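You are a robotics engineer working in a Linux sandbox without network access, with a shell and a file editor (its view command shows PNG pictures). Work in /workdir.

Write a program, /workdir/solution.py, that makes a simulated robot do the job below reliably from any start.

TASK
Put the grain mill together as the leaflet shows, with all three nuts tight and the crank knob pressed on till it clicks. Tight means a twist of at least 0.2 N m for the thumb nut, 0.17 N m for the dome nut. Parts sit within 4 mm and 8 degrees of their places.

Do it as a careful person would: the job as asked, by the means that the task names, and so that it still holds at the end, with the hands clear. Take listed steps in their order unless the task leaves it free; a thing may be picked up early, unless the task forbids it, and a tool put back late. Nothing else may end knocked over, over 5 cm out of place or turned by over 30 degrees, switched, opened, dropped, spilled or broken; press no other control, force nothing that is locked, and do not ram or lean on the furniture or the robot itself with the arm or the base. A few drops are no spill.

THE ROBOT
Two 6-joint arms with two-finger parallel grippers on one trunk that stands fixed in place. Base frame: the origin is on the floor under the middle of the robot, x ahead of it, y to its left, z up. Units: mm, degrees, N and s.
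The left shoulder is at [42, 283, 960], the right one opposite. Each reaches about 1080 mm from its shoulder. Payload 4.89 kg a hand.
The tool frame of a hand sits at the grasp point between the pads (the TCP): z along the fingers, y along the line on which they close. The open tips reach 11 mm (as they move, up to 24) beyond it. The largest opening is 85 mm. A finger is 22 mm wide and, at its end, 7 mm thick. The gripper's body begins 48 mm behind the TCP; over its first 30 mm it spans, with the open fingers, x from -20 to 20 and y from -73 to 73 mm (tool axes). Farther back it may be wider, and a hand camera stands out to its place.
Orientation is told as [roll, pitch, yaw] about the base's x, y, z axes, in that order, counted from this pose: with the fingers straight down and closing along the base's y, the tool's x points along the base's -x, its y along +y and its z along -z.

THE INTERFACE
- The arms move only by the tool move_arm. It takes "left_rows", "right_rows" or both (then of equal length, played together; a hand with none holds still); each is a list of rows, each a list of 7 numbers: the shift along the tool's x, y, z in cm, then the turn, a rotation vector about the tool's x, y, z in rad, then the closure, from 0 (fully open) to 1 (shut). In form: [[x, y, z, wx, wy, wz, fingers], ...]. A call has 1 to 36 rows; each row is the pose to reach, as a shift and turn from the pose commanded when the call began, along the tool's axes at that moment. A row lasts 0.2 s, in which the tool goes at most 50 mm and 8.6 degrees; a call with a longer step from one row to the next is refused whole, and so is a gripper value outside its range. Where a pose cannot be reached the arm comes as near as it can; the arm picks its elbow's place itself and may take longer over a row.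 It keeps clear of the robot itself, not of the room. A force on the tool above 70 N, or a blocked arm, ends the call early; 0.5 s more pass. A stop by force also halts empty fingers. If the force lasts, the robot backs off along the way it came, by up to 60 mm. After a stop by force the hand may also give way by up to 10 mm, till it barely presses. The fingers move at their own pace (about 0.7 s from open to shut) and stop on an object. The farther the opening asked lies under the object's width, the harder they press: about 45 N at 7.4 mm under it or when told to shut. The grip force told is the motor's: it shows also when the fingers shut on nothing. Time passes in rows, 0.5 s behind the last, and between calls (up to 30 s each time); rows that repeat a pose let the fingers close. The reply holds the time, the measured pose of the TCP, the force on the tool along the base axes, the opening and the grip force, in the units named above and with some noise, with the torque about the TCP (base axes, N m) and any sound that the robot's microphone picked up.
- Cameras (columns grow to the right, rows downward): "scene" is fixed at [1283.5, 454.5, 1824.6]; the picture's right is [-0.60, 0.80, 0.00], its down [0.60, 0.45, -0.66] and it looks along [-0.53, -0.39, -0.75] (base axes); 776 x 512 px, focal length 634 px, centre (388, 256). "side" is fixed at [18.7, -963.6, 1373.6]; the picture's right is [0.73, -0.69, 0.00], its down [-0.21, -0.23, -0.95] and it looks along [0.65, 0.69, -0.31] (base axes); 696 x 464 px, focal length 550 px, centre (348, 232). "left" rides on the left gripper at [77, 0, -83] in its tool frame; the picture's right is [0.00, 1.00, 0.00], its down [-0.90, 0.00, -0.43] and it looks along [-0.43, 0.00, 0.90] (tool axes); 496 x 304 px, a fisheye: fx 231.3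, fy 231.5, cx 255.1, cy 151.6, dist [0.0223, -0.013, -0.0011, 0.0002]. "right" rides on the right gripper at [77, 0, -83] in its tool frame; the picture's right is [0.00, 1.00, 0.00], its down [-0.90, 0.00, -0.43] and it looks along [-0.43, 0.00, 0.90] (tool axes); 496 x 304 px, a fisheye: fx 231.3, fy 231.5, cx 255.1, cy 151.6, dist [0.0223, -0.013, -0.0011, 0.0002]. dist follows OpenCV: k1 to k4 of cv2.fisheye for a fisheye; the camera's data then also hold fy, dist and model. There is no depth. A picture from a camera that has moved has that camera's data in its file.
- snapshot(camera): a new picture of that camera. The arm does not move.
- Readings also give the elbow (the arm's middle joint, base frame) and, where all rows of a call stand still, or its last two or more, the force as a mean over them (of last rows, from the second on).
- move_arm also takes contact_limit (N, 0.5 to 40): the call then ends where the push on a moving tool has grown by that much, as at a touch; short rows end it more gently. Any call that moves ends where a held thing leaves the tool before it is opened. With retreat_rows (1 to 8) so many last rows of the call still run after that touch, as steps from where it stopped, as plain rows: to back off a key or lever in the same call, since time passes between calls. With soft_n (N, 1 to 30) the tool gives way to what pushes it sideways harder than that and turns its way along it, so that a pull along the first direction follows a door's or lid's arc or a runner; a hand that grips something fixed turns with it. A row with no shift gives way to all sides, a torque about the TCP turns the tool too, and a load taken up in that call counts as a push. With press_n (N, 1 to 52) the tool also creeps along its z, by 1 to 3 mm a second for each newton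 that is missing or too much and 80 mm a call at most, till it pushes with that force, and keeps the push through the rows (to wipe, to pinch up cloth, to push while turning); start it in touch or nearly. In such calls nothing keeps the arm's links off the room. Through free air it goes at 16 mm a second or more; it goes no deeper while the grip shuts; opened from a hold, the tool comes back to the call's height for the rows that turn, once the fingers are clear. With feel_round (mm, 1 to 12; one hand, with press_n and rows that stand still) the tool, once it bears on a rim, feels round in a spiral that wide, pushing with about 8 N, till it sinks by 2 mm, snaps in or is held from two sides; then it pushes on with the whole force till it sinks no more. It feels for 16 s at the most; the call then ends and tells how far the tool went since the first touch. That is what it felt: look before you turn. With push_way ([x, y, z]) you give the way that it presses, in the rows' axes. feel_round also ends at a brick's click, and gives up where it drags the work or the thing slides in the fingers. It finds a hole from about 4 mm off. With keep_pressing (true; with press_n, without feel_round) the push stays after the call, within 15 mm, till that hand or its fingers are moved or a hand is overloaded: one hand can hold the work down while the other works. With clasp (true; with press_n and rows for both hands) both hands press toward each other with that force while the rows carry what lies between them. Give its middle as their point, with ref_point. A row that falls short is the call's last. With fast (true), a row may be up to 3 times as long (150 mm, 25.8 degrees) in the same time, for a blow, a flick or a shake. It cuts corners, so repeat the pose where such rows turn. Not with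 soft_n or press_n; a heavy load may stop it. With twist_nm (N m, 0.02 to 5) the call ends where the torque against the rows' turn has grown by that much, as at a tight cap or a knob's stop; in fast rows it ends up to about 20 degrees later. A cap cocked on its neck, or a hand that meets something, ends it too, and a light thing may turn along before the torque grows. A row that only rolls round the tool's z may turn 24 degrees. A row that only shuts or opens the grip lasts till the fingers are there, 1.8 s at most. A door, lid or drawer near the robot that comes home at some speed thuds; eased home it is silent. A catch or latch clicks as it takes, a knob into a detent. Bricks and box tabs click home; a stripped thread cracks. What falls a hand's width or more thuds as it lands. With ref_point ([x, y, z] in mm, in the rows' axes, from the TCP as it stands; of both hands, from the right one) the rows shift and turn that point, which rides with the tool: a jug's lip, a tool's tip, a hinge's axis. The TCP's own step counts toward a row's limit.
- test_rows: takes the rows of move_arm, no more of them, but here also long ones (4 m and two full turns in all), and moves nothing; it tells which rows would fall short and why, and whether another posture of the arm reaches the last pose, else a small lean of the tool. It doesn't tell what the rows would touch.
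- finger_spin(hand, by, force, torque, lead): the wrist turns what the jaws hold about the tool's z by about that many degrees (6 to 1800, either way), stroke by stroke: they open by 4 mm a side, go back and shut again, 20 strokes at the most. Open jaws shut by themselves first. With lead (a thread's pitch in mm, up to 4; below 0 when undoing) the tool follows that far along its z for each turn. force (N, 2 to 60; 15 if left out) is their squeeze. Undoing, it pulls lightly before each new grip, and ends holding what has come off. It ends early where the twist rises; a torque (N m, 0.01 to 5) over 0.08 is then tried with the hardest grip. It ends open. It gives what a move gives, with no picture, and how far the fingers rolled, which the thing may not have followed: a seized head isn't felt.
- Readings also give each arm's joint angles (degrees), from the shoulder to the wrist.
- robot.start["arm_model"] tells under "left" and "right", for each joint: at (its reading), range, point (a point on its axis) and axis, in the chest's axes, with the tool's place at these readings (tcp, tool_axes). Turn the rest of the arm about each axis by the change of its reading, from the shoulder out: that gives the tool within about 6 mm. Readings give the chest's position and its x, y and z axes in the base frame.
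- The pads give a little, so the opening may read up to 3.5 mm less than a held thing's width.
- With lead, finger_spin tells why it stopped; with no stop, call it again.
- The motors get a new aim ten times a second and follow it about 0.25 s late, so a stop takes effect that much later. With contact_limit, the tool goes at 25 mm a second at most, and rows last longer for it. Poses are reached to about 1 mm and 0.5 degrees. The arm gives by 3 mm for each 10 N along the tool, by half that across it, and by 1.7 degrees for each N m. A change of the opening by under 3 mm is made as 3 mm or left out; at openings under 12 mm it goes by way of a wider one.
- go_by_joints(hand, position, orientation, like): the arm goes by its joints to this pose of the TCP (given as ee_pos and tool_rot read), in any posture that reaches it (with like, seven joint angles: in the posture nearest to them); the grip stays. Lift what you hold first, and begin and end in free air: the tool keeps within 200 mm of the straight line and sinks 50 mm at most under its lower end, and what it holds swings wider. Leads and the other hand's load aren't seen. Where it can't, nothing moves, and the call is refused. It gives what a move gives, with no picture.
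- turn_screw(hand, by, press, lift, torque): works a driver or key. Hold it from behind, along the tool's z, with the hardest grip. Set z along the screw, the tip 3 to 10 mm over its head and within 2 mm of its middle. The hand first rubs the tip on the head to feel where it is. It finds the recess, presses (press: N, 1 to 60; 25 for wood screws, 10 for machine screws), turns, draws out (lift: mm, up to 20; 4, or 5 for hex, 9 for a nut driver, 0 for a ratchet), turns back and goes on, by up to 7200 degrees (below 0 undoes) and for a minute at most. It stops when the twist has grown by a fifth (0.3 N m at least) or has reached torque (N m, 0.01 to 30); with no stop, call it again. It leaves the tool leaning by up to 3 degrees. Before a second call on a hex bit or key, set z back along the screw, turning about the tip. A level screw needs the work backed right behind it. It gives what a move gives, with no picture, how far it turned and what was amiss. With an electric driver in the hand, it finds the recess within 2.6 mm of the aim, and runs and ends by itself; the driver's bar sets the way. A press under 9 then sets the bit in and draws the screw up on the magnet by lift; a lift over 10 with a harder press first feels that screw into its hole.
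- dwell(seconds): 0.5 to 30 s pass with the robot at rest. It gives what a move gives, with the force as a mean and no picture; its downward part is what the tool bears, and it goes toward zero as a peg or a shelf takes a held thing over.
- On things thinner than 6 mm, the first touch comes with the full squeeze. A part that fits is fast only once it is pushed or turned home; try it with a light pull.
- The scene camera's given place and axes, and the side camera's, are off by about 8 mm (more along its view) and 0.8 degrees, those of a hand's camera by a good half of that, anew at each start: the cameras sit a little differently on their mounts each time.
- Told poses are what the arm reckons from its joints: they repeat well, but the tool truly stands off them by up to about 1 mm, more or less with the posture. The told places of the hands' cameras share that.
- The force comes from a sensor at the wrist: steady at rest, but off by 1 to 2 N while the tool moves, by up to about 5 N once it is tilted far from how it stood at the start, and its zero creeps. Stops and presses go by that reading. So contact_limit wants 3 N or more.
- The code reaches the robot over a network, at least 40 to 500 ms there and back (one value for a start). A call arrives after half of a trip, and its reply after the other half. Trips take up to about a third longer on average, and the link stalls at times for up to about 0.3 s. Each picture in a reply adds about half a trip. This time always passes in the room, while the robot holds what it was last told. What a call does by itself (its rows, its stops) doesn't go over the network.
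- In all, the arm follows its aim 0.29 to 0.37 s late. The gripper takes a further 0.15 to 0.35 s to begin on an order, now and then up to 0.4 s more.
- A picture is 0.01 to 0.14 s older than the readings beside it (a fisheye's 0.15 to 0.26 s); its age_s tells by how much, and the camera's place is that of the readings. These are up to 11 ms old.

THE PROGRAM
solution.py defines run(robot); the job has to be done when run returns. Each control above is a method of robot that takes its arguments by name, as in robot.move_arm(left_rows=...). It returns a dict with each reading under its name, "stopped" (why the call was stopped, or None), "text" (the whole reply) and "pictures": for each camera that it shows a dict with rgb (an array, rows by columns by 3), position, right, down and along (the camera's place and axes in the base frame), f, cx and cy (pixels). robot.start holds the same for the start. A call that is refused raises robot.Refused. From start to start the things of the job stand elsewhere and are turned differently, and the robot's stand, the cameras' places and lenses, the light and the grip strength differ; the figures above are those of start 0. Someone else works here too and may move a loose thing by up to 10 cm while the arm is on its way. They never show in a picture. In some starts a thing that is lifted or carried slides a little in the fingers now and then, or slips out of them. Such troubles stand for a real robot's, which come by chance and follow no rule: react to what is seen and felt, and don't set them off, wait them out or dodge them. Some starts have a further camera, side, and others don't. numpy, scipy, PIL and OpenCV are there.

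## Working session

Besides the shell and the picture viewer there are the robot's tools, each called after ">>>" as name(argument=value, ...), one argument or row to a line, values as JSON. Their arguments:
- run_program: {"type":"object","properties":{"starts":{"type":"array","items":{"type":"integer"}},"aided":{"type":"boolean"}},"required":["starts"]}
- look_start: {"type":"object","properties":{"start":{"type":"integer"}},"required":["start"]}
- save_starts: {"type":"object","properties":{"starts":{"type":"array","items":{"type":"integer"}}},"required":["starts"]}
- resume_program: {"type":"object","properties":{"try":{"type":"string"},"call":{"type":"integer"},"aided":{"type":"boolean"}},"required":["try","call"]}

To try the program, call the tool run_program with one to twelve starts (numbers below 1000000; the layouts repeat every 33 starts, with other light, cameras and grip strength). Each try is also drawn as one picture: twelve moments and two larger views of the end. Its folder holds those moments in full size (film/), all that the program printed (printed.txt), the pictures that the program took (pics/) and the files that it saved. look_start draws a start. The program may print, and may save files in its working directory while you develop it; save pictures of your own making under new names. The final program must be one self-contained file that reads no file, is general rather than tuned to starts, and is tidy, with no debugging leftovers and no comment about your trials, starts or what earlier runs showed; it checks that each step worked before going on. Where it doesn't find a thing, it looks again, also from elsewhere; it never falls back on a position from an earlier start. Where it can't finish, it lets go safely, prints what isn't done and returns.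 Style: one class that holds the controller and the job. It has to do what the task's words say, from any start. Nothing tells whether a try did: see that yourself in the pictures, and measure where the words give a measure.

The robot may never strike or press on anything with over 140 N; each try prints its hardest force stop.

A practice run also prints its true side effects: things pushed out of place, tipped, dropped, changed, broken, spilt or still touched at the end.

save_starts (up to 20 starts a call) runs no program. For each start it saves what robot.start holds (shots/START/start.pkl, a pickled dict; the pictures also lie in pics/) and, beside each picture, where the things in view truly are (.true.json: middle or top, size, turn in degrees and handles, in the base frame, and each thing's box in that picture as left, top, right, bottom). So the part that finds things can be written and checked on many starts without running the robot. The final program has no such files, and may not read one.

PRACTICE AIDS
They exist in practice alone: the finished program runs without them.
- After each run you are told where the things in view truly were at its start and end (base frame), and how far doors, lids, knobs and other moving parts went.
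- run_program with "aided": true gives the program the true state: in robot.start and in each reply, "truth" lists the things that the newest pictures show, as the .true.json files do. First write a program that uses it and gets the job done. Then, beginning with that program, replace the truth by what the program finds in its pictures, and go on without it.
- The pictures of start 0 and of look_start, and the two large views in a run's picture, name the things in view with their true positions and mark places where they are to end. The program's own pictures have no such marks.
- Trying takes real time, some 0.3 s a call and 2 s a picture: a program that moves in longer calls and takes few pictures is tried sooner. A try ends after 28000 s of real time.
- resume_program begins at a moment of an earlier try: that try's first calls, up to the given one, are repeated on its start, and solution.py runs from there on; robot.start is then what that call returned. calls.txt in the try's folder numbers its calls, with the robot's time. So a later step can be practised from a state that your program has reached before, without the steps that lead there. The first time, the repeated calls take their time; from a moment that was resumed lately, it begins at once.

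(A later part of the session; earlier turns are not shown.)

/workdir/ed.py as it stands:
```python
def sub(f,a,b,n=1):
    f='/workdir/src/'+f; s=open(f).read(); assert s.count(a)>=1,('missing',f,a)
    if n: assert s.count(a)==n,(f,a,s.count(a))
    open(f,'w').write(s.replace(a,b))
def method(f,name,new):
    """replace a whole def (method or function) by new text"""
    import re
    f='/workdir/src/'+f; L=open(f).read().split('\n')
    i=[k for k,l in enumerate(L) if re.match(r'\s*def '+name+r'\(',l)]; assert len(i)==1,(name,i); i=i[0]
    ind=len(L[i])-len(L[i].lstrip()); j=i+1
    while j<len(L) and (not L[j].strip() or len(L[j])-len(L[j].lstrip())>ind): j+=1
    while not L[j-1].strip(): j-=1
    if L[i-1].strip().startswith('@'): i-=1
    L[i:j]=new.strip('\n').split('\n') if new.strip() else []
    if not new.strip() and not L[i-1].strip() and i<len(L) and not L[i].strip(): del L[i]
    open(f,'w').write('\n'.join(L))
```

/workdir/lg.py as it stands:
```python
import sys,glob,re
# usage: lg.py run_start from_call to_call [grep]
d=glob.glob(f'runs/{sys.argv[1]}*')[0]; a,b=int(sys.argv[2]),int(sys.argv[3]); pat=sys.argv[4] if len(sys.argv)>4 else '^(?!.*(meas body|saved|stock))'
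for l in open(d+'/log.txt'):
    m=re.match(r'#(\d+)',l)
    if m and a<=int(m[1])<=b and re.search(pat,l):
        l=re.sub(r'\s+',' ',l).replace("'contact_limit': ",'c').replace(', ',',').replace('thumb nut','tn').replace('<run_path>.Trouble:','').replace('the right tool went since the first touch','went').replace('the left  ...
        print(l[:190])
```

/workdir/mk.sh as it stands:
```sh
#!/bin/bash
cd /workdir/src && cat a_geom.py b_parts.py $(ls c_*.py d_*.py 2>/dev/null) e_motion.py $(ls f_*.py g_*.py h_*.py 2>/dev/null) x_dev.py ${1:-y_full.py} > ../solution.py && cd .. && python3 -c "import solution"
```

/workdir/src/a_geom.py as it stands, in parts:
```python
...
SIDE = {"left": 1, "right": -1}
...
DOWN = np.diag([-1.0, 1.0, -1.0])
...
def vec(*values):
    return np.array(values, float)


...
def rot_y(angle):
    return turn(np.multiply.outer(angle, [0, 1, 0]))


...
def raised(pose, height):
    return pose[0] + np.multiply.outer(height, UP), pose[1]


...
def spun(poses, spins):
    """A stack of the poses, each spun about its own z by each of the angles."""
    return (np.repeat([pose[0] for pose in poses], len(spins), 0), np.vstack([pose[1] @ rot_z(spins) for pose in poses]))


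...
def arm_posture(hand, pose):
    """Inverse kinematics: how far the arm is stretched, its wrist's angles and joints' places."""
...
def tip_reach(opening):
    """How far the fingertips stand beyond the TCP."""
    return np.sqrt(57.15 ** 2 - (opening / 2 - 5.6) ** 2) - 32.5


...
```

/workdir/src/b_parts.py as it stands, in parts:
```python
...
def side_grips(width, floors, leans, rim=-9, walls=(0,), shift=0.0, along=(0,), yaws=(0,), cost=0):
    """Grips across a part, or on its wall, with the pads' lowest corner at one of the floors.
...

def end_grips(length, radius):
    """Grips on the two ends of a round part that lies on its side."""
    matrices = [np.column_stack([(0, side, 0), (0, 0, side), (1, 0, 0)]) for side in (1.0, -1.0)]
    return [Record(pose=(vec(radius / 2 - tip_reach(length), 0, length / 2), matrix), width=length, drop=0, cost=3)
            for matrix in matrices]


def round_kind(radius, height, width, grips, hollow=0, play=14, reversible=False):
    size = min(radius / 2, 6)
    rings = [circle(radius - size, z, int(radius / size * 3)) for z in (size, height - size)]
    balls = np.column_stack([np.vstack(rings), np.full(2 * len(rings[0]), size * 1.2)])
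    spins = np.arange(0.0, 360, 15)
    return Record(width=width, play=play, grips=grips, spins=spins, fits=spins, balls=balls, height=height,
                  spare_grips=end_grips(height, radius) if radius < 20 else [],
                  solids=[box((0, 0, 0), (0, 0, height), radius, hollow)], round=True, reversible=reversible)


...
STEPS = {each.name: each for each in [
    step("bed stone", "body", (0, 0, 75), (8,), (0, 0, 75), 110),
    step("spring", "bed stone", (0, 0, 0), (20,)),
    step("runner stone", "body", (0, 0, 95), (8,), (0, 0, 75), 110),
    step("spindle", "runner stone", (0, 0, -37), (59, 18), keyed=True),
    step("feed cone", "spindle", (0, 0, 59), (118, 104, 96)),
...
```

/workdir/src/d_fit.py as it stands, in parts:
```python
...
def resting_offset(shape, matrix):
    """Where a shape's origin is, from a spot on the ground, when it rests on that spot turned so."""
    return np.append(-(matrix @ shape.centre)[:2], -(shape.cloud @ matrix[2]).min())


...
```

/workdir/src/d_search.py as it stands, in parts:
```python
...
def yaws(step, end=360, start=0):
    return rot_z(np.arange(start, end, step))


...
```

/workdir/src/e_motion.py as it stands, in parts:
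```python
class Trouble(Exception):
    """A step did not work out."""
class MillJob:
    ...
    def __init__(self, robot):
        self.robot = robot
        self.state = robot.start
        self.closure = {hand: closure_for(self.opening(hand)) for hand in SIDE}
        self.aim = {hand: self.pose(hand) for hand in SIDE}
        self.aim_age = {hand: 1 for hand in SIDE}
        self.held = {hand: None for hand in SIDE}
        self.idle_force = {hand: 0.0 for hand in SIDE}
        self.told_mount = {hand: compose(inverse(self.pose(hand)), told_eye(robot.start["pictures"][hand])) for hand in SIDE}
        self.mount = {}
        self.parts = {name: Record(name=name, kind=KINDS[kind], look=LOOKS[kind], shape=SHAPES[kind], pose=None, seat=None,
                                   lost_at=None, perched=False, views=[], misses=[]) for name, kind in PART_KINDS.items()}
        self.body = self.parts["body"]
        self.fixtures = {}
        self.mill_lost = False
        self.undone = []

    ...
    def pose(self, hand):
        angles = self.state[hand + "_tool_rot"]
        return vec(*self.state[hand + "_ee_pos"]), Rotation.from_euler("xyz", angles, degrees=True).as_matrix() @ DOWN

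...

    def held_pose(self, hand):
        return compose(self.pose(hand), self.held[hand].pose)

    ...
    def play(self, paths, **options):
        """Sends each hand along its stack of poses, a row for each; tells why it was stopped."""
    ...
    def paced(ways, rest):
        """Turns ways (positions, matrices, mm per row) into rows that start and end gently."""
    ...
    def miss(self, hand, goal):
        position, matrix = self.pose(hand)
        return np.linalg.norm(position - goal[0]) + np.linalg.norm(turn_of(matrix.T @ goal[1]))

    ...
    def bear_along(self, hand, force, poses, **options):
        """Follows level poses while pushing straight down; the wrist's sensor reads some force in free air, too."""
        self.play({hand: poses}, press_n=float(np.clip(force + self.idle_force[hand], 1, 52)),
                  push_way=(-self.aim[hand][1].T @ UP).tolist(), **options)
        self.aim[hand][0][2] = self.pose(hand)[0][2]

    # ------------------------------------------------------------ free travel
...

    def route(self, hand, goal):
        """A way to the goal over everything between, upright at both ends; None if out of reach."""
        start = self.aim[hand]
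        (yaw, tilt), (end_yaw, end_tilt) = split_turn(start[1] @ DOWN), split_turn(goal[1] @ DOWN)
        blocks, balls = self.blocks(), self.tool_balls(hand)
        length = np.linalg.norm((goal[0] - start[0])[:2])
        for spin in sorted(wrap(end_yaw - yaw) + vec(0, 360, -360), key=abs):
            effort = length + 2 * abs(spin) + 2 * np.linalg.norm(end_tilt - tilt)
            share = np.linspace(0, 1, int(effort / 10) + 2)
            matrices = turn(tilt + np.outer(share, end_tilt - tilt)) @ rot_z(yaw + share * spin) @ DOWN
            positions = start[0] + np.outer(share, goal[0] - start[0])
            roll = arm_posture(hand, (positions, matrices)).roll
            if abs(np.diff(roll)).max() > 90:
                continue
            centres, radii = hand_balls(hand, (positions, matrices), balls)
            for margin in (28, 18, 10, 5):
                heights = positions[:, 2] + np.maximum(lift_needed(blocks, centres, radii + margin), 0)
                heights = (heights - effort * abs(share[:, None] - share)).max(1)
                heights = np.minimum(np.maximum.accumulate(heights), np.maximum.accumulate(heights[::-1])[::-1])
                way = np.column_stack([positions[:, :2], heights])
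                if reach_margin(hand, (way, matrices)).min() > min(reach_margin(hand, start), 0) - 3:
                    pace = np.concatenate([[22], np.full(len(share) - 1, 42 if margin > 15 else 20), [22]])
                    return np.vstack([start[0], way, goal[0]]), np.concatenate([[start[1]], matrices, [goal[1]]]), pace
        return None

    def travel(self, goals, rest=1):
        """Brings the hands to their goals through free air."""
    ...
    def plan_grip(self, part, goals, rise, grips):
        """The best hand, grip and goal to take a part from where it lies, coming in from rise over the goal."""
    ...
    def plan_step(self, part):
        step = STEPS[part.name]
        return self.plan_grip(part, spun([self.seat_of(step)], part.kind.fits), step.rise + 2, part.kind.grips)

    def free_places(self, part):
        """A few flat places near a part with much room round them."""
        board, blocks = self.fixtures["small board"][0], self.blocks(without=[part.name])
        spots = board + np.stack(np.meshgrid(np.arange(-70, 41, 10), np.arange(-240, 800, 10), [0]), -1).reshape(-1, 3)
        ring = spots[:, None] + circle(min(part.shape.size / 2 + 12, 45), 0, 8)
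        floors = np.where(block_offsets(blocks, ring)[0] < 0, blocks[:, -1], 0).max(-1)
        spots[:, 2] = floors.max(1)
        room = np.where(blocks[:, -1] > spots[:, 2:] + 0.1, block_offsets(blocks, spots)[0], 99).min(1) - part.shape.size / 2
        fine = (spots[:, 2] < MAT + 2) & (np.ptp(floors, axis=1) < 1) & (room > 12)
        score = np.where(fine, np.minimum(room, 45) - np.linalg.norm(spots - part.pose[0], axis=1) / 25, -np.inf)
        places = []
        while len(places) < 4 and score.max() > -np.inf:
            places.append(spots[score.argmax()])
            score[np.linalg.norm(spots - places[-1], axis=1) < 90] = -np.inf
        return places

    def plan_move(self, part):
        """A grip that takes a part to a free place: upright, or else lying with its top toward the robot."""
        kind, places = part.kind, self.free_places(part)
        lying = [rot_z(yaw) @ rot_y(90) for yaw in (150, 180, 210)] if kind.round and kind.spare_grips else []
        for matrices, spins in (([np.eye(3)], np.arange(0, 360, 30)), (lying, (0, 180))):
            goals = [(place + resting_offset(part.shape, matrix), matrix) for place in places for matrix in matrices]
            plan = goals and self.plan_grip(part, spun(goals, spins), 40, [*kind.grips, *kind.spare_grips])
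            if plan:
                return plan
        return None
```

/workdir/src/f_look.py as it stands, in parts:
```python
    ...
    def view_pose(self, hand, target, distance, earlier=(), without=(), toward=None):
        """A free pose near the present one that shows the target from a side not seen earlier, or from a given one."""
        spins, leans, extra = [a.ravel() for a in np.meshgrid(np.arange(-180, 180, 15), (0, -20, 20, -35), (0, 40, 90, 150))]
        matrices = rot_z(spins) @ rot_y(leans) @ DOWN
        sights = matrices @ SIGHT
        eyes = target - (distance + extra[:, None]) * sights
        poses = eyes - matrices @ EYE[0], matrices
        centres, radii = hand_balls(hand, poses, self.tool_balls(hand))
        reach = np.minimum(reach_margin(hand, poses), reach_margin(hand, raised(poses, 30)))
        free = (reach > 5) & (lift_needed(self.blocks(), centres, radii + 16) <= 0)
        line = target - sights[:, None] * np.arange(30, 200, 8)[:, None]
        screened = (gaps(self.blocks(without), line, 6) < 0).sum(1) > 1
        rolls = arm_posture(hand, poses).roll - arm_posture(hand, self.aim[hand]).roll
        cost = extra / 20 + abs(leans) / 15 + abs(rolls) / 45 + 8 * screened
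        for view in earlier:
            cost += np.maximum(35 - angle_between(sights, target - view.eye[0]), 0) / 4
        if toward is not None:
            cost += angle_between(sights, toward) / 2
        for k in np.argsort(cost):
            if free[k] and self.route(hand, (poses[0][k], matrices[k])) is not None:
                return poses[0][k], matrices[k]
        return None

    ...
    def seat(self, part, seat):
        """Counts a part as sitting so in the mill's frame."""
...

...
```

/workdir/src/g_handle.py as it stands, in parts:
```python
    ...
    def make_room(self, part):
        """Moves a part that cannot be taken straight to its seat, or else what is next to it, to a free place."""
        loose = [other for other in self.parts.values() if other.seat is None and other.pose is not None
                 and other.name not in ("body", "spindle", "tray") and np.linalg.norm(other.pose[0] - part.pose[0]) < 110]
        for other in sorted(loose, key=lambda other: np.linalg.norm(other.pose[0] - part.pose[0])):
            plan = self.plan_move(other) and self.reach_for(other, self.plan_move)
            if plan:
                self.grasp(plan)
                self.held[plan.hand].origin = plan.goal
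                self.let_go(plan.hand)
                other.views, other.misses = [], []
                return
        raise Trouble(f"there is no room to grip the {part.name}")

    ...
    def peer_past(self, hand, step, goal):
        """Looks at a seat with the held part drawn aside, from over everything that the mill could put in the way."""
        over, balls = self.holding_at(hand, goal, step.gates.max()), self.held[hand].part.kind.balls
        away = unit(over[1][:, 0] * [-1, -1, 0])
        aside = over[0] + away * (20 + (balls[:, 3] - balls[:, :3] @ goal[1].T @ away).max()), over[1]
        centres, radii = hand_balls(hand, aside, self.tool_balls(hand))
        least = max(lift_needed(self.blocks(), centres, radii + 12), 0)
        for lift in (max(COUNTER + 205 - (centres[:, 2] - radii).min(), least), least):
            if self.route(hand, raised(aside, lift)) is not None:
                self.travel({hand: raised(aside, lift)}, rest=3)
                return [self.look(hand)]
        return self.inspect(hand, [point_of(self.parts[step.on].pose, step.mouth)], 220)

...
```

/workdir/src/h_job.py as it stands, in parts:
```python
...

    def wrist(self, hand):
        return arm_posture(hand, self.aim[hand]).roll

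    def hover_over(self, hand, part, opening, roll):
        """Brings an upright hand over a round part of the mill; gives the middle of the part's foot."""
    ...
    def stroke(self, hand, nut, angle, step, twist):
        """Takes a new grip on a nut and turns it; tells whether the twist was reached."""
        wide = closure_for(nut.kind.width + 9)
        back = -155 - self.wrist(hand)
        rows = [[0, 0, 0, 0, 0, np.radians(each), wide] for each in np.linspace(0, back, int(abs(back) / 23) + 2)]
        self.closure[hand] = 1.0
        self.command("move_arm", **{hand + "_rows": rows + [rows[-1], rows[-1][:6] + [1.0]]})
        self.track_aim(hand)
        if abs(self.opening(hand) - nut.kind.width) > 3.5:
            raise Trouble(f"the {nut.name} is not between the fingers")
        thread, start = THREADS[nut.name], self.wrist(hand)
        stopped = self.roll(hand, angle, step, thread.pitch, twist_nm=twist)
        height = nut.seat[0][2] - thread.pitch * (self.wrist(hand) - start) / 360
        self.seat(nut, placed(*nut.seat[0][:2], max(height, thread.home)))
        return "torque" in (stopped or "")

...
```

View /workdir/v.png

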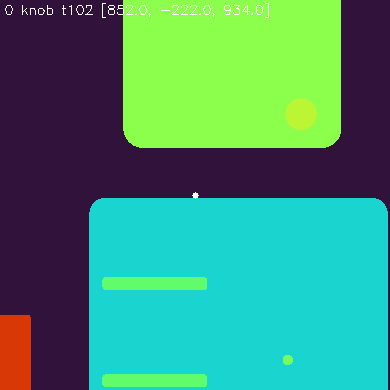

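```bash
cd /workdir; python3 - <<'E'
from ed import *
sub('b_parts.py','''                  spare_grips=end_grips(height, radius) if radius < 20 else [],
''','''                  spare_grips=lying_grips(width, height) if radius < 20 else [],
''')
method('b_parts.py','end_grips','''
def lying_grips(width, length):
    """More grips on a round part that lies on its side: on its two ends, or across it from its foot."""
    matrices = [np.column_stack([(0, side, 0), (0, 0, side), (1, 0, 0)]) for side in (1.0, -1.0)]
    ends = [Record(pose=(vec(width / 4 - tip_reach(length), 0, length / 2), matrix), width=length, drop=0, cost=3)
            for matrix in matrices]
    return ends + side_grips(width, [max(length - 27, length / 2 - 15)], (110, 125, -110, -125), shift=width / 5, cost=-5)
''')
method('e_motion.py','plan_move','''
    def plan_move(self, part):
        """A grip that takes a part to a free place, upright or else lying, from where it can go to its seat."""
        kind, places, step = part.kind, self.free_places(part), STEPS[part.name]
        due = step.on == "body" or self.parts[step.on].seat is not None
        attitudes = [([np.eye(3)], kind.spins)] if kind.round else [(yaws(30), [0])]
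        if kind.round and kind.spare_grips:
            attitudes.append((yaws(45, 271, 90) @ rot_y(90), (0, 180)))
        for matrices, spins in attitudes:
            goals = [(place + resting_offset(part.shape, matrix), matrix) for place in places for matrix in matrices]
            goals = [goal for goal in goals if not due or self.plan_step(Record(**{**vars(part), "pose": goal}))]
            plan = goals and self.plan_grip(part, spun(goals, spins), 40, [*kind.grips, *kind.spare_grips])
            if plan:
                return plan
        return None
''')
sub('e_motion.py','while len(places) < 4 and','while len(places) < 3 and')
sub('g_handle.py','''other.name not in ("body", "spindle", "tray")''','''other.name not in ("body", "spindle")''')
sub('e_motion.py','''    def route(self, hand, goal):
        """A way to the goal over everything between, upright at both ends; None if out of reach."""
        start = self.aim[hand]
''','''    def leg(self, hand, start, goal):
        """A way from pose to pose over everything between, upright at both ends; None if out of reach."""
''')
method('e_motion.py','travel','''
    def route(self, hand, goal):
        """A way to the goal: direct, or else by a pose that the hand came from or by a neutral one."""
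        way = self.leg(hand, self.aim[hand], goal)
        for via in [*self.trail[hand][:-3:-1], (vec(520, 120 * SIDE[hand], 1200), DOWN)]:
            first = way is None and self.leg(hand, self.aim[hand], via)
            second = first and self.leg(hand, via, goal)
            if second:
                way = [np.concatenate([a, b[skip:]]) for a, b, skip in zip(first, second, (1, 1, 0))]
        return way

    def travel(self, goals, rest=1):
        """Brings the hands to their goals through free air."""
        for _ in range(3):
            ways = {hand: self.route(hand, goal) for hand, goal in goals.items()}
            if any(way is None for way in ways.values()):
                raise Trouble("no free way to a pose")
            for hand in goals:
                self.trail[hand].append(self.aim[hand])
            stopped = self.play(self.paced(ways, rest))
            if stopped and stopped != "fell short" and "left the tool" not in stopped:
                raise Trouble("stopped on the way: " + stopped)
            if all(self.miss(hand, goal) < 9 for hand, goal in goals.items()):
                return
        raise Trouble("a pose was not reached")
''')
sub('e_motion.py','''        self.idle_force = {''','''        self.trail = {hand: [] for hand in SIDE}
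        self.idle_force = {''')
sub('e_motion.py','''        self.aim[hand][0][2] = self.pose(hand)[0][2]
''','''        self.aim[hand] = raised(self.aim[hand], self.pose(hand)[0][2] - self.aim[hand][0][2])
''')
sub('f_look.py','''        rolls = arm_posture(hand, poses).roll - arm_posture(hand, self.aim[hand]).roll
        cost = extra / 20 + abs(leans) / 15 + abs(rolls) / 45 + 8 * screened
''','''        rolls = arm_posture(hand, poses).roll - self.wrist(hand)
        cost = extra / 20 + abs(leans) / 15 + abs(rolls) / 45 + 8 * screened + np.maximum(40 - reach, 0) / 20
''')
sub('f_look.py','self.route(hand, (poses[0][k], matrices[k])) is not None','self.leg(hand, self.aim[hand], (poses[0][k], matrices[k]))')
sub('f_look.py','''        for k in np.argsort(cost):
            if free[k] and self.leg(hand, self.aim[hand], (poses[0][k], matrices[k])):
                return poses[0][k], matrices[k]
        return None''','''        for k in np.argsort(cost + 1000 * ~free)[:40]:
            if free[k] and self.route(hand, (poses[0][k], matrices[k])):
                return poses[0][k], matrices[k]
        return None''')
method('h_job.py','wrist','')
sub('e_motion.py','''    def held_pose(self, hand):''','''    def wrist(self, hand):
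        return arm_posture(hand, self.aim[hand]).roll

    def held_pose(self, hand):''')
sub('g_handle.py','arm_posture(hand, self.aim[hand]).roll','self.wrist(hand)')
sub('g_handle.py','self.route(hand, raised(aside, lift)) is not None','self.route(hand, raised(aside, lift))')
E
./mk.sh; bash mall.sh | cut -c1-300
```

```text
0 cpu16 t1392 n367 p142 MOVE[-52.0, 8.0]-91 SHIFT[-60.0, -167.0, 15.0]w30t90 knob:r-8/t8 {}
1 cpu17 t1352 n358 p137 MOVE[-2.0, 4.0]-93 collar:r-21/t14 knob:r-18/t22 {}
2 cpu21 t1436 n378 p144 missing spring MOVE[-13.0, 19.0]-90 MOVE[0.0, 0.0]-86 SHIFT[-20.0, 580.0, 8.0]w5t0 tray:l-0/t0 {}
3 cpu17 t1358 n357 p140 SHIFT[-10.0, 510.0, 9.0]w30t0 feed co:r-8/t10 spring:r-20/t15 feed co:l-15/t30 {}
4 cpu14 t1340 n355 p137 MOVE[2.0, 4.0]-12 collar:r-16/t15 {}
5 cpu14 t1365 n357 p137 MOVE[1.0, 3.0]-91 {}
6 cpu14 t1303 n341 p135 spring:r-16/t28 feed co:r-16/t45 {}
7 cpu13 t1335 n354 p137 MOVE[-0.0, 12.0]2 {}
8 cpu18 t1361 n359 p139 MOVE[-30.0, 13.0]-5 SHIFT[-20.0, 580.0, 10.0]w5t0 tray:l-0/t1 {}
9 cpu13 t1340 n354 p137 MOVE[2.0, 12.0]3 {}
10 cpu13 t1337 n354 p137 MOVE[-42.0, 19.0]0 crank:r-28/t30 {}
11 cpu35 t1399 n367 p142 MOVE[11.0, 5.0]5 SHIFT[-18.0, 531.0, 9.0]w8t0 crank:l-0/t0 knob:r-21/t18 {}
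12 cpu13 t1343 n355 p137 MOVE[1.0, 10.0]80 {}
13 cpu14 t1338 n356 p137 MOVE[-28.0, 8.0]-13 knob:r-21/t25 {}
14 cpu32 t1351 n355 p140 SHIFT[79.0, 688.0, 8.0]w8t0 crank:l-1/t0 {}
15 cpu13 t1321 n353 p137 missing spring MOVE[1.0, 15.0]-12 {}
16 cpu15 t1364 n359 p140 SHIFT[-70.0, -204.0, 15.0]w47t90 knob:r-12/t9 {}
17 cpu13 t1385 n367 p139 MOVE[-3.0, 16.0]-90 MOVE[0.0, 0.0]-85 {}
18 cpu12 t1338 n344 p135 collar:r-41/t36 knob:r-20/t16 {}
19 cpu12 t1379 n366 p139 MOVE[-1.0, 23.0]-90 MOVE[0.0, 0.0]-90 {}
20 cpu13 t1299 n342 p135 {}
21 cpu19 t1382 n368 p142 MOVE[32.0, 11.0]-1 SHIFT[-60.0, -100.0, 18.0]w20t90 collar:r-15/t15 collar:r-17/t30 {}
22 cpu23 t1394 n368 p142 MOVE[1.0, 25.0]2 SHIFT[-70.0, -180.0, 0.0]w23.5t0 dome nu:r-8/t15 !!feed cone: there is no room to grip the feed cone @put_in>pick SHIFT[-70.0, -204.0, 15.0]w47t90 knob:r-12/t11 {}
24 cpu16 t1355 n357 p137 MOVE[-0.0, 9.0]-10 collar:r-15/t15 {}
25 cpu15 t1329 n348 p135 {}
27 cpu18 t1354 n359 p137 MOVE[-2.0, 17.0]7 {}
28 cpu14 t1350 n353 p137 MOVE[-91.0, 38.0]100 knob:l-21/t25 {}
29 cpu15 t1332 n355 p137 MOVE[1.0, 13.0]-9 {}
```

>>> run_program(
  starts=[20,7,12,29],
  aided=true,
)

```text
start 20: the program ran to its end; ended at 832 s after 284 calls; force stops 0; side effects: none; picture: runs/029_start20/film.png
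truly, at the start (base frame, mm): mill body middle [649.0, 31.0, 1013.0], turned -82.0 degrees; bed stone middle [553.0, 485.0, 933.0], turned 91.0 degrees; mill spring middle [725.0, -290.0, 933.0], turned -90.0 degrees; runner stone middle [526.0, 344.0, 926.0], turned 4.0 degrees; mill spindle middle [707.0, 331.0, 1011.0], turned -91.0 degrees; feed cone middle [725.0, -240.0, 934.0], turned -90.0 degrees; stone casing middle [724.0, 434.0, 948.0], turned 6.0 degrees; grain hopper middle [694.0, 561.0, 951.0], turned -91.0 degrees; mill bridge middle [650.0, -113.0, 938.0], turned 0.0 degrees; bronze bushing middle [742.0, -166.0, 932.0], turned 61.0 degrees; nylon collar middle [625.0, -290.0, 933.0], turned -90.0 degrees; mill crank middle [647.0, -155.0, 948.0], turned 177.0 degrees; flour tray middle [684.0, 229.0, 946.0], turned -119.0 degrees; thumb nut middle [607.0, -208.0, 930.0], turned 143.0 degrees; thumb nut middle [544.0, -277.0, 927.0], turned 77.0 degrees; dome nut middle [551.0, -197.0, 933.0], turned 176.0 degrees
truly, at the end (base frame, mm): mill body middle [650.0, 30.0, 1013.0], turned 89.0 degrees; bed stone middle [651.0, 30.0, 1000.0], turned 45.0 degrees; mill spring middle [651.0, 31.0, 1000.0], turned -72.0 degrees; runner stone middle [652.0, 33.0, 1021.0], turned -58.0 degrees; mill spindle middle [653.0, 36.0, 1061.0], turned -148.0 degrees; feed cone middle [653.0, 34.0, 1044.0], turned 28.0 degrees; stone casing middle [651.0, 29.0, 1015.0], turned -37.0 degrees; grain hopper middle [650.0, 30.0, 1061.0], turned -142.0 degrees; mill bridge middle [651.0, -113.0, 938.0], turned 0.0 degrees; bronze bushing middle [742.0, -166.0, 932.0], turned 61.0 degrees; nylon collar middle [625.0, -290.0, 933.0], turned -90.0 degrees; mill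 crank middle [647.0, -155.0, 948.0], turned 177.0 degrees; flour tray middle [684.0, 229.0, 946.0], turned -119.0 degrees; thumb nut middle [607.0, -208.0, 930.0], turned 143.0 degrees; thumb nut middle [544.0, -277.0, 927.0], turned 77.0 degrees; dome nut middle [551.0, -197.0, 933.0], turned 176.0 degrees
the bridge does not go into its seat
the mill is not where it was
the body was not found
the body was not found
Not done: fit the bridge; run the first thumb nut down; tighten the second thumb nut; tighten the first thumb nut; fit the bushing; fit the collar; fit the crank; tighten the dome nut; press the knob on; set the crank; slide the tray in

start 7: the program ran to its end; ended at 1294 s after 503 calls; force stops 0; side effects: none; picture: runs/029_start7/film.png
truly, at the start (base frame, mm): mill body middle [645.0, -32.0, 1013.0], turned -92.0 degrees; bed stone middle [614.0, 383.0, 933.0], turned -5.0 degrees; mill spring middle [592.0, -279.0, 933.0], turned 98.0 degrees; runner stone middle [608.0, 297.0, 934.0], turned -95.0 degrees; mill spindle middle [722.0, 243.0, 1011.0], turned -95.0 degrees; feed cone middle [725.0, -290.0, 934.0], turned -90.0 degrees; stone casing middle [712.0, 344.0, 948.0], turned -95.0 degrees; grain hopper middle [662.0, 543.0, 950.0], turned 23.0 degrees; mill bridge middle [650.0, -163.0, 938.0], turned 0.0 degrees; bronze bushing middle [541.0, -272.0, 925.0], turned 9.0 degrees; nylon collar middle [625.0, -340.0, 933.0], turned -90.0 degrees; mill crank middle [640.0, -220.0, 948.0], turned 0.0 degrees; flour tray middle [655.0, 143.0, 946.0], turned -95.0 degrees; thumb nut middle [732.0, -233.0, 930.0], turned 166.0 degrees; thumb nut middle [582.0, -322.0, 930.0], turned 0.0 degrees; dome nut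 middle [675.0, -340.0, 933.0], turned -90.0 degrees
truly, at the end (base frame, mm): mill body middle [646.0, -22.0, 1013.0], turned -91.0 degrees; bed stone middle [646.0, -21.0, 1000.0], turned -10.0 degrees; mill spring middle [647.0, -20.0, 1000.0], turned 109.0 degrees; runner stone middle [647.0, -21.0, 1022.0], turned -133.0 degrees; mill spindle middle [647.0, -22.0, 1062.0], turned -133.0 degrees; feed cone middle [648.0, -22.0, 1044.0], turned 42.0 degrees; stone casing middle [647.0, -21.0, 1015.0], turned -131.0 degrees; grain hopper middle [647.0, -21.0, 1061.0], turned -33.0 degrees; mill bridge middle [647.0, -22.0, 1095.0], turned -92.0 degrees; bronze bushing middle [647.0, -22.0, 1100.0], turned 103.0 degrees; nylon collar middle [647.0, -22.0, 1120.0], turned -61.0 degrees; mill crank middle [682.0, -54.0, 1140.0], turned -43.0 degrees; flour tray middle [655.0, 143.0, 946.0], turned -95.0 degrees; thumb nut middle [648.0, 40.0, 1107.0], turned 169.0 degrees; thumb nut middle [645.0, -84.0, 1107.0], turned -12.0 degrees; dome nut middle [628.0, -20.0, 1060.0], turned -56.0 degrees
the casing slipped out of the fingers
the dome nut slipped out of the fingers
the grip on the dome nut missed
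the dome nut is not in its seat
there is no room to grip the dome nut
Not done: tighten the dome nut; press the knob on; set the crank; slide the tray in

start 12: the program ran to its end; ended at 1599 s after 564 calls; force stops 0; side effects: none; picture: runs/029_start12/film.png
truly, at the start (base frame, mm): mill body middle [649.0, -80.0, 1013.0], turned -170.0 degrees; bed stone middle [716.0, 135.0, 933.0], turned -177.0 degrees; mill spring middle [725.0, -390.0, 933.0], turned -90.0 degrees; runner stone middle [592.0, 250.0, 934.0], turned -90.0 degrees; mill spindle middle [710.0, 205.0, 1011.0], turned -90.0 degrees; feed cone middle [725.0, -340.0, 934.0], turned -90.0 degrees; stone casing middle [736.0, 296.0, 948.0], turned -90.0 degrees; grain hopper middle [611.0, 484.0, 951.0], turned 82.0 degrees; mill bridge middle [650.0, -213.0, 938.0], turned 0.0 degrees; bronze bushing middle [613.0, -319.0, 932.0], turned -133.0 degrees; nylon collar middle [553.0, -407.0, 933.0], turned 115.0 degrees; mill crank middle [714.0, -273.0, 944.0], turned 18.0 degrees; flour tray middle [588.0, 113.0, 946.0], turned -11.0 degrees; thumb nut middle [536.0, -294.0, 928.0], turned -91.0 degrees; thumb nut middle [556.0, -361.0, 930.0], turned 44.0 degrees; dome nut middle [630.0, -277.0, 933.0], turned 92.0 degrees
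truly, at the end (base frame, mm): mill body middle [660.0, -68.0, 1013.0], turned -89.0 degrees; bed stone middle [659.0, -69.0, 1000.0], turned 171.0 degrees; mill spring middle [658.0, -69.0, 1000.0], turned -54.0 degrees; runner stone middle [657.0, -70.0, 1021.0], turned -118.0 degrees; mill spindle middle [660.0, -69.0, 1078.0], turned -121.0 degrees; feed cone middle [659.0, -69.0, 1059.0], turned 20.0 degrees; stone casing middle [659.0, -68.0, 1015.0], turned -115.0 degrees; grain hopper middle [659.0, -69.0, 1061.0], turned 33.0 degrees; mill bridge middle [660.0, -69.0, 1095.0], turned 91.0 degrees; bronze bushing middle [661.0, -68.0, 1101.0], turned -104.0 degrees; nylon collar middle [662.0, -67.0, 1120.0], turned 151.0 degrees; mill crank middle [689.0, -27.0, 1154.0], turned 60.0 degrees; flour tray middle [588.0, 113.0, 946.0], turned -11.0 degrees; thumb nut middle [661.0, -130.0, 1107.0], turned 146.0 degrees; thumb nut middle [659.0, -6.0, 1107.0], turned 60.0 degrees; dome nut middle [639.0, -84.0, 1065.0], turned 45.0 degrees
the dome nut is not in its seat
there is no room to grip the dome nut
there is no room to grip the dome nut
there is no room to grip the dome nut
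Not done: tighten the dome nut; press the knob on; set the crank; slide the tray in

start 29: the program ran to its end; ended at 327 s after 115 calls; force stops 0; side effects: none; picture: runs/029_start29/film.png
truly, at the start (base frame, mm): mill body middle [659.0, -83.0, 1013.0], turned -81.0 degrees; bed stone middle [545.0, 423.0, 933.0], turned 110.0 degrees; mill spring middle [730.0, -293.0, 933.0], turned 13.0 degrees; runner stone middle [583.0, 265.0, 934.0], turned -91.0 degrees; mill spindle middle [700.0, 218.0, 1011.0], turned -91.0 degrees; feed cone middle [725.0, -340.0, 934.0], turned -90.0 degrees; stone casing middle [684.0, 318.0, 948.0], turned -91.0 degrees; grain hopper middle [704.0, 465.0, 951.0], turned -74.0 degrees; mill bridge middle [650.0, -213.0, 938.0], turned 0.0 degrees; bronze bushing middle [542.0, -292.0, 925.0], turned 33.0 degrees; nylon collar middle [717.0, -387.0, 933.0], turned 11.0 degrees; mill crank middle [640.0, -270.0, 948.0], turned 0.0 degrees; flour tray middle [666.0, 98.0, 946.0], turned -97.0 degrees; thumb nut middle [603.0, -315.0, 930.0], turned 130.0 degrees; thumb nut middle [547.0, -441.0, 928.0], turned 171.0 degrees; dome nut middle [667.0, -385.0, 933.0], turned 69.0 degrees
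truly, at the end (base frame, mm): mill body middle [658.0, -63.0, 1013.0], turned -93.0 degrees; bed stone middle [658.0, -62.0, 1000.0], turned 59.0 degrees; mill spring middle [656.0, -72.0, 1020.0], turned 30.0 degrees; runner stone middle [583.0, 265.0, 934.0], turned -91.0 degrees; mill spindle middle [700.0, 218.0, 1011.0], turned -91.0 degrees; feed cone middle [725.0, -340.0, 934.0], turned -90.0 degrees; stone casing middle [684.0, 318.0, 948.0], turned -91.0 degrees; grain hopper middle [704.0, 465.0, 951.0], turned -74.0 degrees; mill bridge middle [650.0, -213.0, 938.0], turned 0.0 degrees; bronze bushing middle [542.0, -292.0, 925.0], turned 33.0 degrees; nylon collar middle [717.0, -387.0, 933.0], turned 11.0 degrees; mill crank middle [640.0, -270.0, 948.0], turned 0.0 degrees; flour tray middle [666.0, 98.0, 946.0], turned -97.0 degrees; thumb nut middle [603.0, -315.0, 930.0], turned 130.0 degrees; thumb nut middle [547.0, -441.0, 928.0], turned 171.0 degrees; dome nut middle [667.0, -385.0, 933.0], turned 69.0 degrees
the mill is not where it was
the body was not found
the mill is not where it was
the body was not found
Not done: fit the spring; fit the runner stone; fit the spindle; fit the feed cone; fit the casing; fit the hopper; fit the bridge; run the first thumb nut down; tighten the second thumb nut; tighten the first thumb nut; fit the bushing; fit the collar; fit the crank; tighten the dome nut; press the knob on; set the crank; slide the tray in
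```

```bash
cd /workdir; python3 lg.py 029_start29 55 115 '^(?!.*(saved|focus))' | head -30; echo; python3 lg.py 029_start20 98 284 'STOP|CLEAR|HUNT|==|press|SLID|spin |meas (runner stone|spindle) [24]' | head -60
```

```text
#56 t174 gauge [0.1,-0.0,0.1] [0.0,0.5,0.0] 0.64 err [0.2,-0.0,-1.0] tilt 1/1 yaw -45/63 
#56 t174 meas body 2 0.67 [0.1,0.4,-0.0] [-0.0,-0.0,-0.1] err [-0.2,-0.3,0.5] tilt 0/0 yaw -90/-90 
#58 t180 l {c5} [-0.5,0.3,74.2] F [0.1,0.0,0.4] Mz 0.0 op 69.5 23.5 q -16 STOP 16 (left) 
#63 t193 meas body 2 0.65 [0.2,-0.3,0.0] [0.0,0.0,0.3] err [-0.5,-0.4,0.5] tilt 0/0 yaw -90/-90 
#63 t193 meas bed stone 2 0.67 [-0.2,0.6,-0.3] [0.7,-1.2,-0.0] err [-0.4,0.1,-0.4] tilt 1/0 yaw -45/62 
#63 t193 == 4 mount_part spring cpu 72 
#68 t205 confirm spring True 2 0.46 err [0.3,-0.1,-0.7] tilt 0/0 yaw 0/13 
#70 t210 plan plan_step right -6.5 cost 1.0 play 14 tilt 15 drop 11.5 err [0.1,-0.1,0.4] tilt 0/0 yaw 0/13 
#71 t214 r {c8} [220.9,71.7,43.8] F [1.3,0.5,0.3] Mz 0.01 op 36.5 0.1 q -35 
#75 t221 gauge [0.1,0.1,0.1] [0.0,0.0,0.0] 0.43 err [0.1,0.2,0.5] tilt 0/0 yaw 60/34 
#75 t221 meas body 1 0.68 [-0.4,0.2,-0.0] [-0.0,-0.0,0.0] err [-0.3,0.0,0.5] tilt 0/0 yaw -90/-90 
#77 t225 gauge SLID [-5.9,0.1,6.1] [0.0,-13.4,0.0] 0.53 err [2.6,4.3,-6.8] tilt 13/0 yaw 60/35 
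#77 t225 meas body 2 0.73 [0.1,0.0,0.0] [-0.0,0.0,0.0] err [-0.2,-0.1,0.5] tilt 0/0 yaw -90/-90 
#79 t230 r {c5} [-0.6,-0.2,96.8] F [3.7,0.7,1.4] Mz -0.18 op 24.0 23.5 q -32 STOP 6 (right) 
#80 t233 r {'press_n': 4.7} [-0.3,-0.2,93.7] F [0.1,-2.3,4.4] Mz 0.0 op 24.0 24.3 q -32 
#81 t234 r {c5} [-0.1,-0.2,93.9] F [3.1,0.1,2.8] Mz -0.14 op 24.0 24.1 q -32 STOP 2 (right) 
#82 t238 r {'press_n': 4.7} [-0.3,-0.1,92.1] F [2.6,-2.0,4.6] Mz -0.09 op 24.0 23.5 q -32 
#83 t243 r {'press_n': 4.7} [-0.5,-0.7,88.0] F [3.7,1.9,2.8] Mz -0.14 op 24.0 24.0 q -31 
#84 t245 r {c5} [-0.8,-1.1,87.8] F [3.4,2.2,2.5] Mz -0.14 op 24.0 23.7 q -32 STOP 4 (right) 
#89 t257 meas body 2 0.23 [-0.8,-2.0,-0.0] [0.0,0.0,-2.2] err [-0.3,-5.3,0.5] tilt 0/0 yaw -92/-93 
#89 t257 !!!! CLEAR  the mill is not where it was 
#96 t274 !!!! CLEAR  the body was not found 
#107 t305 meas body 2 0.24 [-2.1,-0.4,-94.8] [0.0,0.0,-2.4] err [-12.3,-2.5,0.5] tilt 0/0 yaw -96/-93 
#107 t305 !!!! CLEAR  the mill is not where it was 
#114 t321 !!!! CLEAR  the body was not found 
#115 t326 !!!! CLEAR NoneType: None 

#111 t318 l {c5} [0.3,-0.5,95.5] F [-0.1,-0.5,-1.7] Mz -0.03 op 69.1 25.7 q -34 STOP 15 (left) 
#116 t330 spin runner stone 38.3 err [-0.0,-0.3,-0.0] tilt 0/0 yaw -52/-53 
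#116 t330 == 6 mount_part spindle cpu 87 
#130 t364 l {c5} [0.4,0.6,58.5] F [0.1,0.2,1.0] Mz 0.02 op 10.1 25.8 q -29 STOP 29 (left) 
#135 t373 == 7 mount_part feed cone cpu 89 
#151 t423 r {c5} [0.6,0.0,118.3] F [-1.0,-1.3,1.4] Mz 0.17 op 29.5 25.9 q -144 STOP 9 (right) 
#156 t435 == 8 mount_part casing cpu 92 
#177 t489 == 9 mount_part hopper cpu 95 
#188 t515 gauge SLID [0.7,-0.2,2.9] [0.1,0.5,-0.1] 0.49 err [1.9,0.4,-1.4] tilt 1/1 yaw -30/-142 
#192 t530 l {c5} [0.2,1.1,116.3] F [0.2,0.1,1.4] Mz -0.07 op 4.3 23.8 q -4 STOP 7 (left) 
#197 t539 == 10 mount_part bridge cpu 98 
#212 t575 r {c5} [-0.2,-0.5,234.5] F [-0.2,-0.3,-1.1] Mz -0.02 op 25.9 25.6 q 111 STOP 9 (right) 
#213 t578 r {'press_n': 2.4} [-0.3,0.0,234.0] F [-0.4,0.1,0.7] Mz 0.0 op 25.9 26.1 q 111 
#214 t584 r {'press_n': 2.4} [0.2,-0.4,234.0] F [-0.1,0.1,0.7] Mz -0.01 op 25.9 25.9 q 111 
#215 t590 r {'press_n': 2.4} [-0.4,-0.4,234.0] F [-0.1,-0.2,0.3] Mz -0.02 op 25.9 26.1 q 111 
#216 t598 r {'press_n': 2.4} [-0.5,-0.1,234.0] F [0.1,-0.2,2.8] Mz -0.02 op 25.9 25.5 q 111 
#217 t601 r {c5} [-0.3,-0.3,215.7] F [0.0,0.2,3.0] Mz -0.01 op 25.9 26.1 q 111 STOP 9 (right) 
#218 t604 r {'press_n': 2.4} [0.1,-0.3,215.7] F [-0.5,-0.4,2.6] Mz -0.05 op 25.9 26.1 q 111 
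#219 t610 r {'press_n': 2.4} [-0.2,0.1,215.6] F [0.0,-0.3,2.5] Mz -0.02 op 25.9 25.4 q 111 
#220 t616 r {'press_n': 2.4} [-0.2,-0.1,214.7] F [-0.7,-0.9,2.7] Mz -0.05 op 25.9 25.6 q 111 
#221 t624 r {'press_n': 2.4} [-1.0,-0.3,215.6] F [0.0,-0.1,3.0] Mz -0.03 op 25.9 25.4 q 111 
#222 t626 r {c5} [-1.2,-0.6,215.7] F [0.1,-0.6,1.4] Mz -0.01 op 25.9 26.3 q 111 STOP 3 (right) 
#225 t631 gauge SLID [5.4,0.0,-11.6] [0.1,21.7,-0.2] 0.37 err [0.6,4.1,-2.4] tilt 22/27 yaw 89/-91 
#228 t638 r {c5} [-0.5,0.4,230.3] F [0.8,-0.5,0.1] Mz 0.0 op 25.9 25.6 q 118 STOP 9 (right) 
#229 t642 r {'press_n': 2.4} [-0.2,0.0,230.2] F [0.5,-0.8,2.4] Mz -0.01 op 25.9 25.6 q 118 
#230 t647 r {'press_n': 2.4} [-0.1,0.4,230.3] F [0.9,-0.8,2.2] Mz 0.0 op 25.9 25.3 q 118 
#231 t653 r {'press_n': 2.4} [-0.3,0.3,230.1] F [0.9,-0.7,1.8] Mz 0.0 op 25.9 26.0 q 118 
#232 t661 r {'press_n': 2.4} [-0.4,-0.0,230.1] F [0.8,-0.7,2.4] Mz -0.01 op 25.9 25.3 q 118 
#233 t664 r {c5} [-0.3,0.5,211.4] F [0.4,-1.7,0.2] Mz 0.0 op 25.9 25.7 q 118 STOP 7 (right) 
#234 t667 r {'press_n': 2.4} [-0.0,0.3,210.9] F [0.6,-1.7,0.6] Mz 0.01 op 25.9 25.8 q 118 
#235 t672 r {'press_n': 2.4} [0.1,0.2,210.8] F [1.3,-3.0,2.7] Mz 0.01 op 25.9 26.2 q 118 
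#236 t679 r {'press_n': 2.4} [0.7,0.5,210.4] F [1.5,-3.6,3.1] Mz 0.02 op 25.9 25.5 q 118 
#237 t687 r {'press_n': 2.4} [0.8,0.2,210.3] F [0.9,-3.4,1.2] Mz -0.01 op 25.9 26.1 q 118 
#238 t688 r {c5} [1.0,0.0,210.3] F [0.3,-2.3,0.8] Mz -0.01 op 25.9 25.7 q 118 STOP 3 (right) 
#245 t703 r {c5} [0.6,0.1,211.5] F [0.3,-0.8,-0.1] Mz 0.02 op 25.9 25.1 q 118 STOP 14 (right) 
#246 t706 r {'press_n': 2.7} [0.3,-0.5,210.9] F [0.9,-1.7,2.3] Mz -0.02 op 25.9 25.4 q 118 
#247 t712 r {'press_n': 2.7} [-0.1,0.2,210.7] F [0.5,-2.5,0.8] Mz -0.01 op 25.9 26.2 q 118 
#248 t718 r {'press_n': 2.7} [0.5,0.2,210.4] F [1.3,-2.9,2.9] Mz -0.02 op 25.9 26.1 q 119 
#249 t726 r {'press_n': 2.7} [0.8,-0.1,210.0] F [1.4,-3.4,2.6] Mz 0.01 op 25.9 25.7 q 118 
#250 t728 r {c5} [1.0,-0.4,210.1] F [0.3,-2.3,1.2] Mz -0.01 op 25.9 26.0 q 118 STOP 3 (right) 
#251 t730 !!!! CLEAR  the bridge does not go into its seat 
#253 t740 r {c5} [142.7,1.5,22.9] F [0.2,-0.6,-0.7] Mz 0.03 op 25.9 25.8 q 16 STOP 20 (right) 
#266 t776 !!!! CLEAR  the mill is not where it was 
#268 t787 r {c5} [142.1,2.1,18.1] F [-0.3,-0.8,0.6] Mz 0.03 op 25.9 26.1 q 18 STOP 25 (right) 
#276 t805 !!!! CLEAR  the body was not found 
#283 t825 !!!! CLEAR  the body was not found 
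#284 t832 !!!! CLEAR NoneType: None 
```

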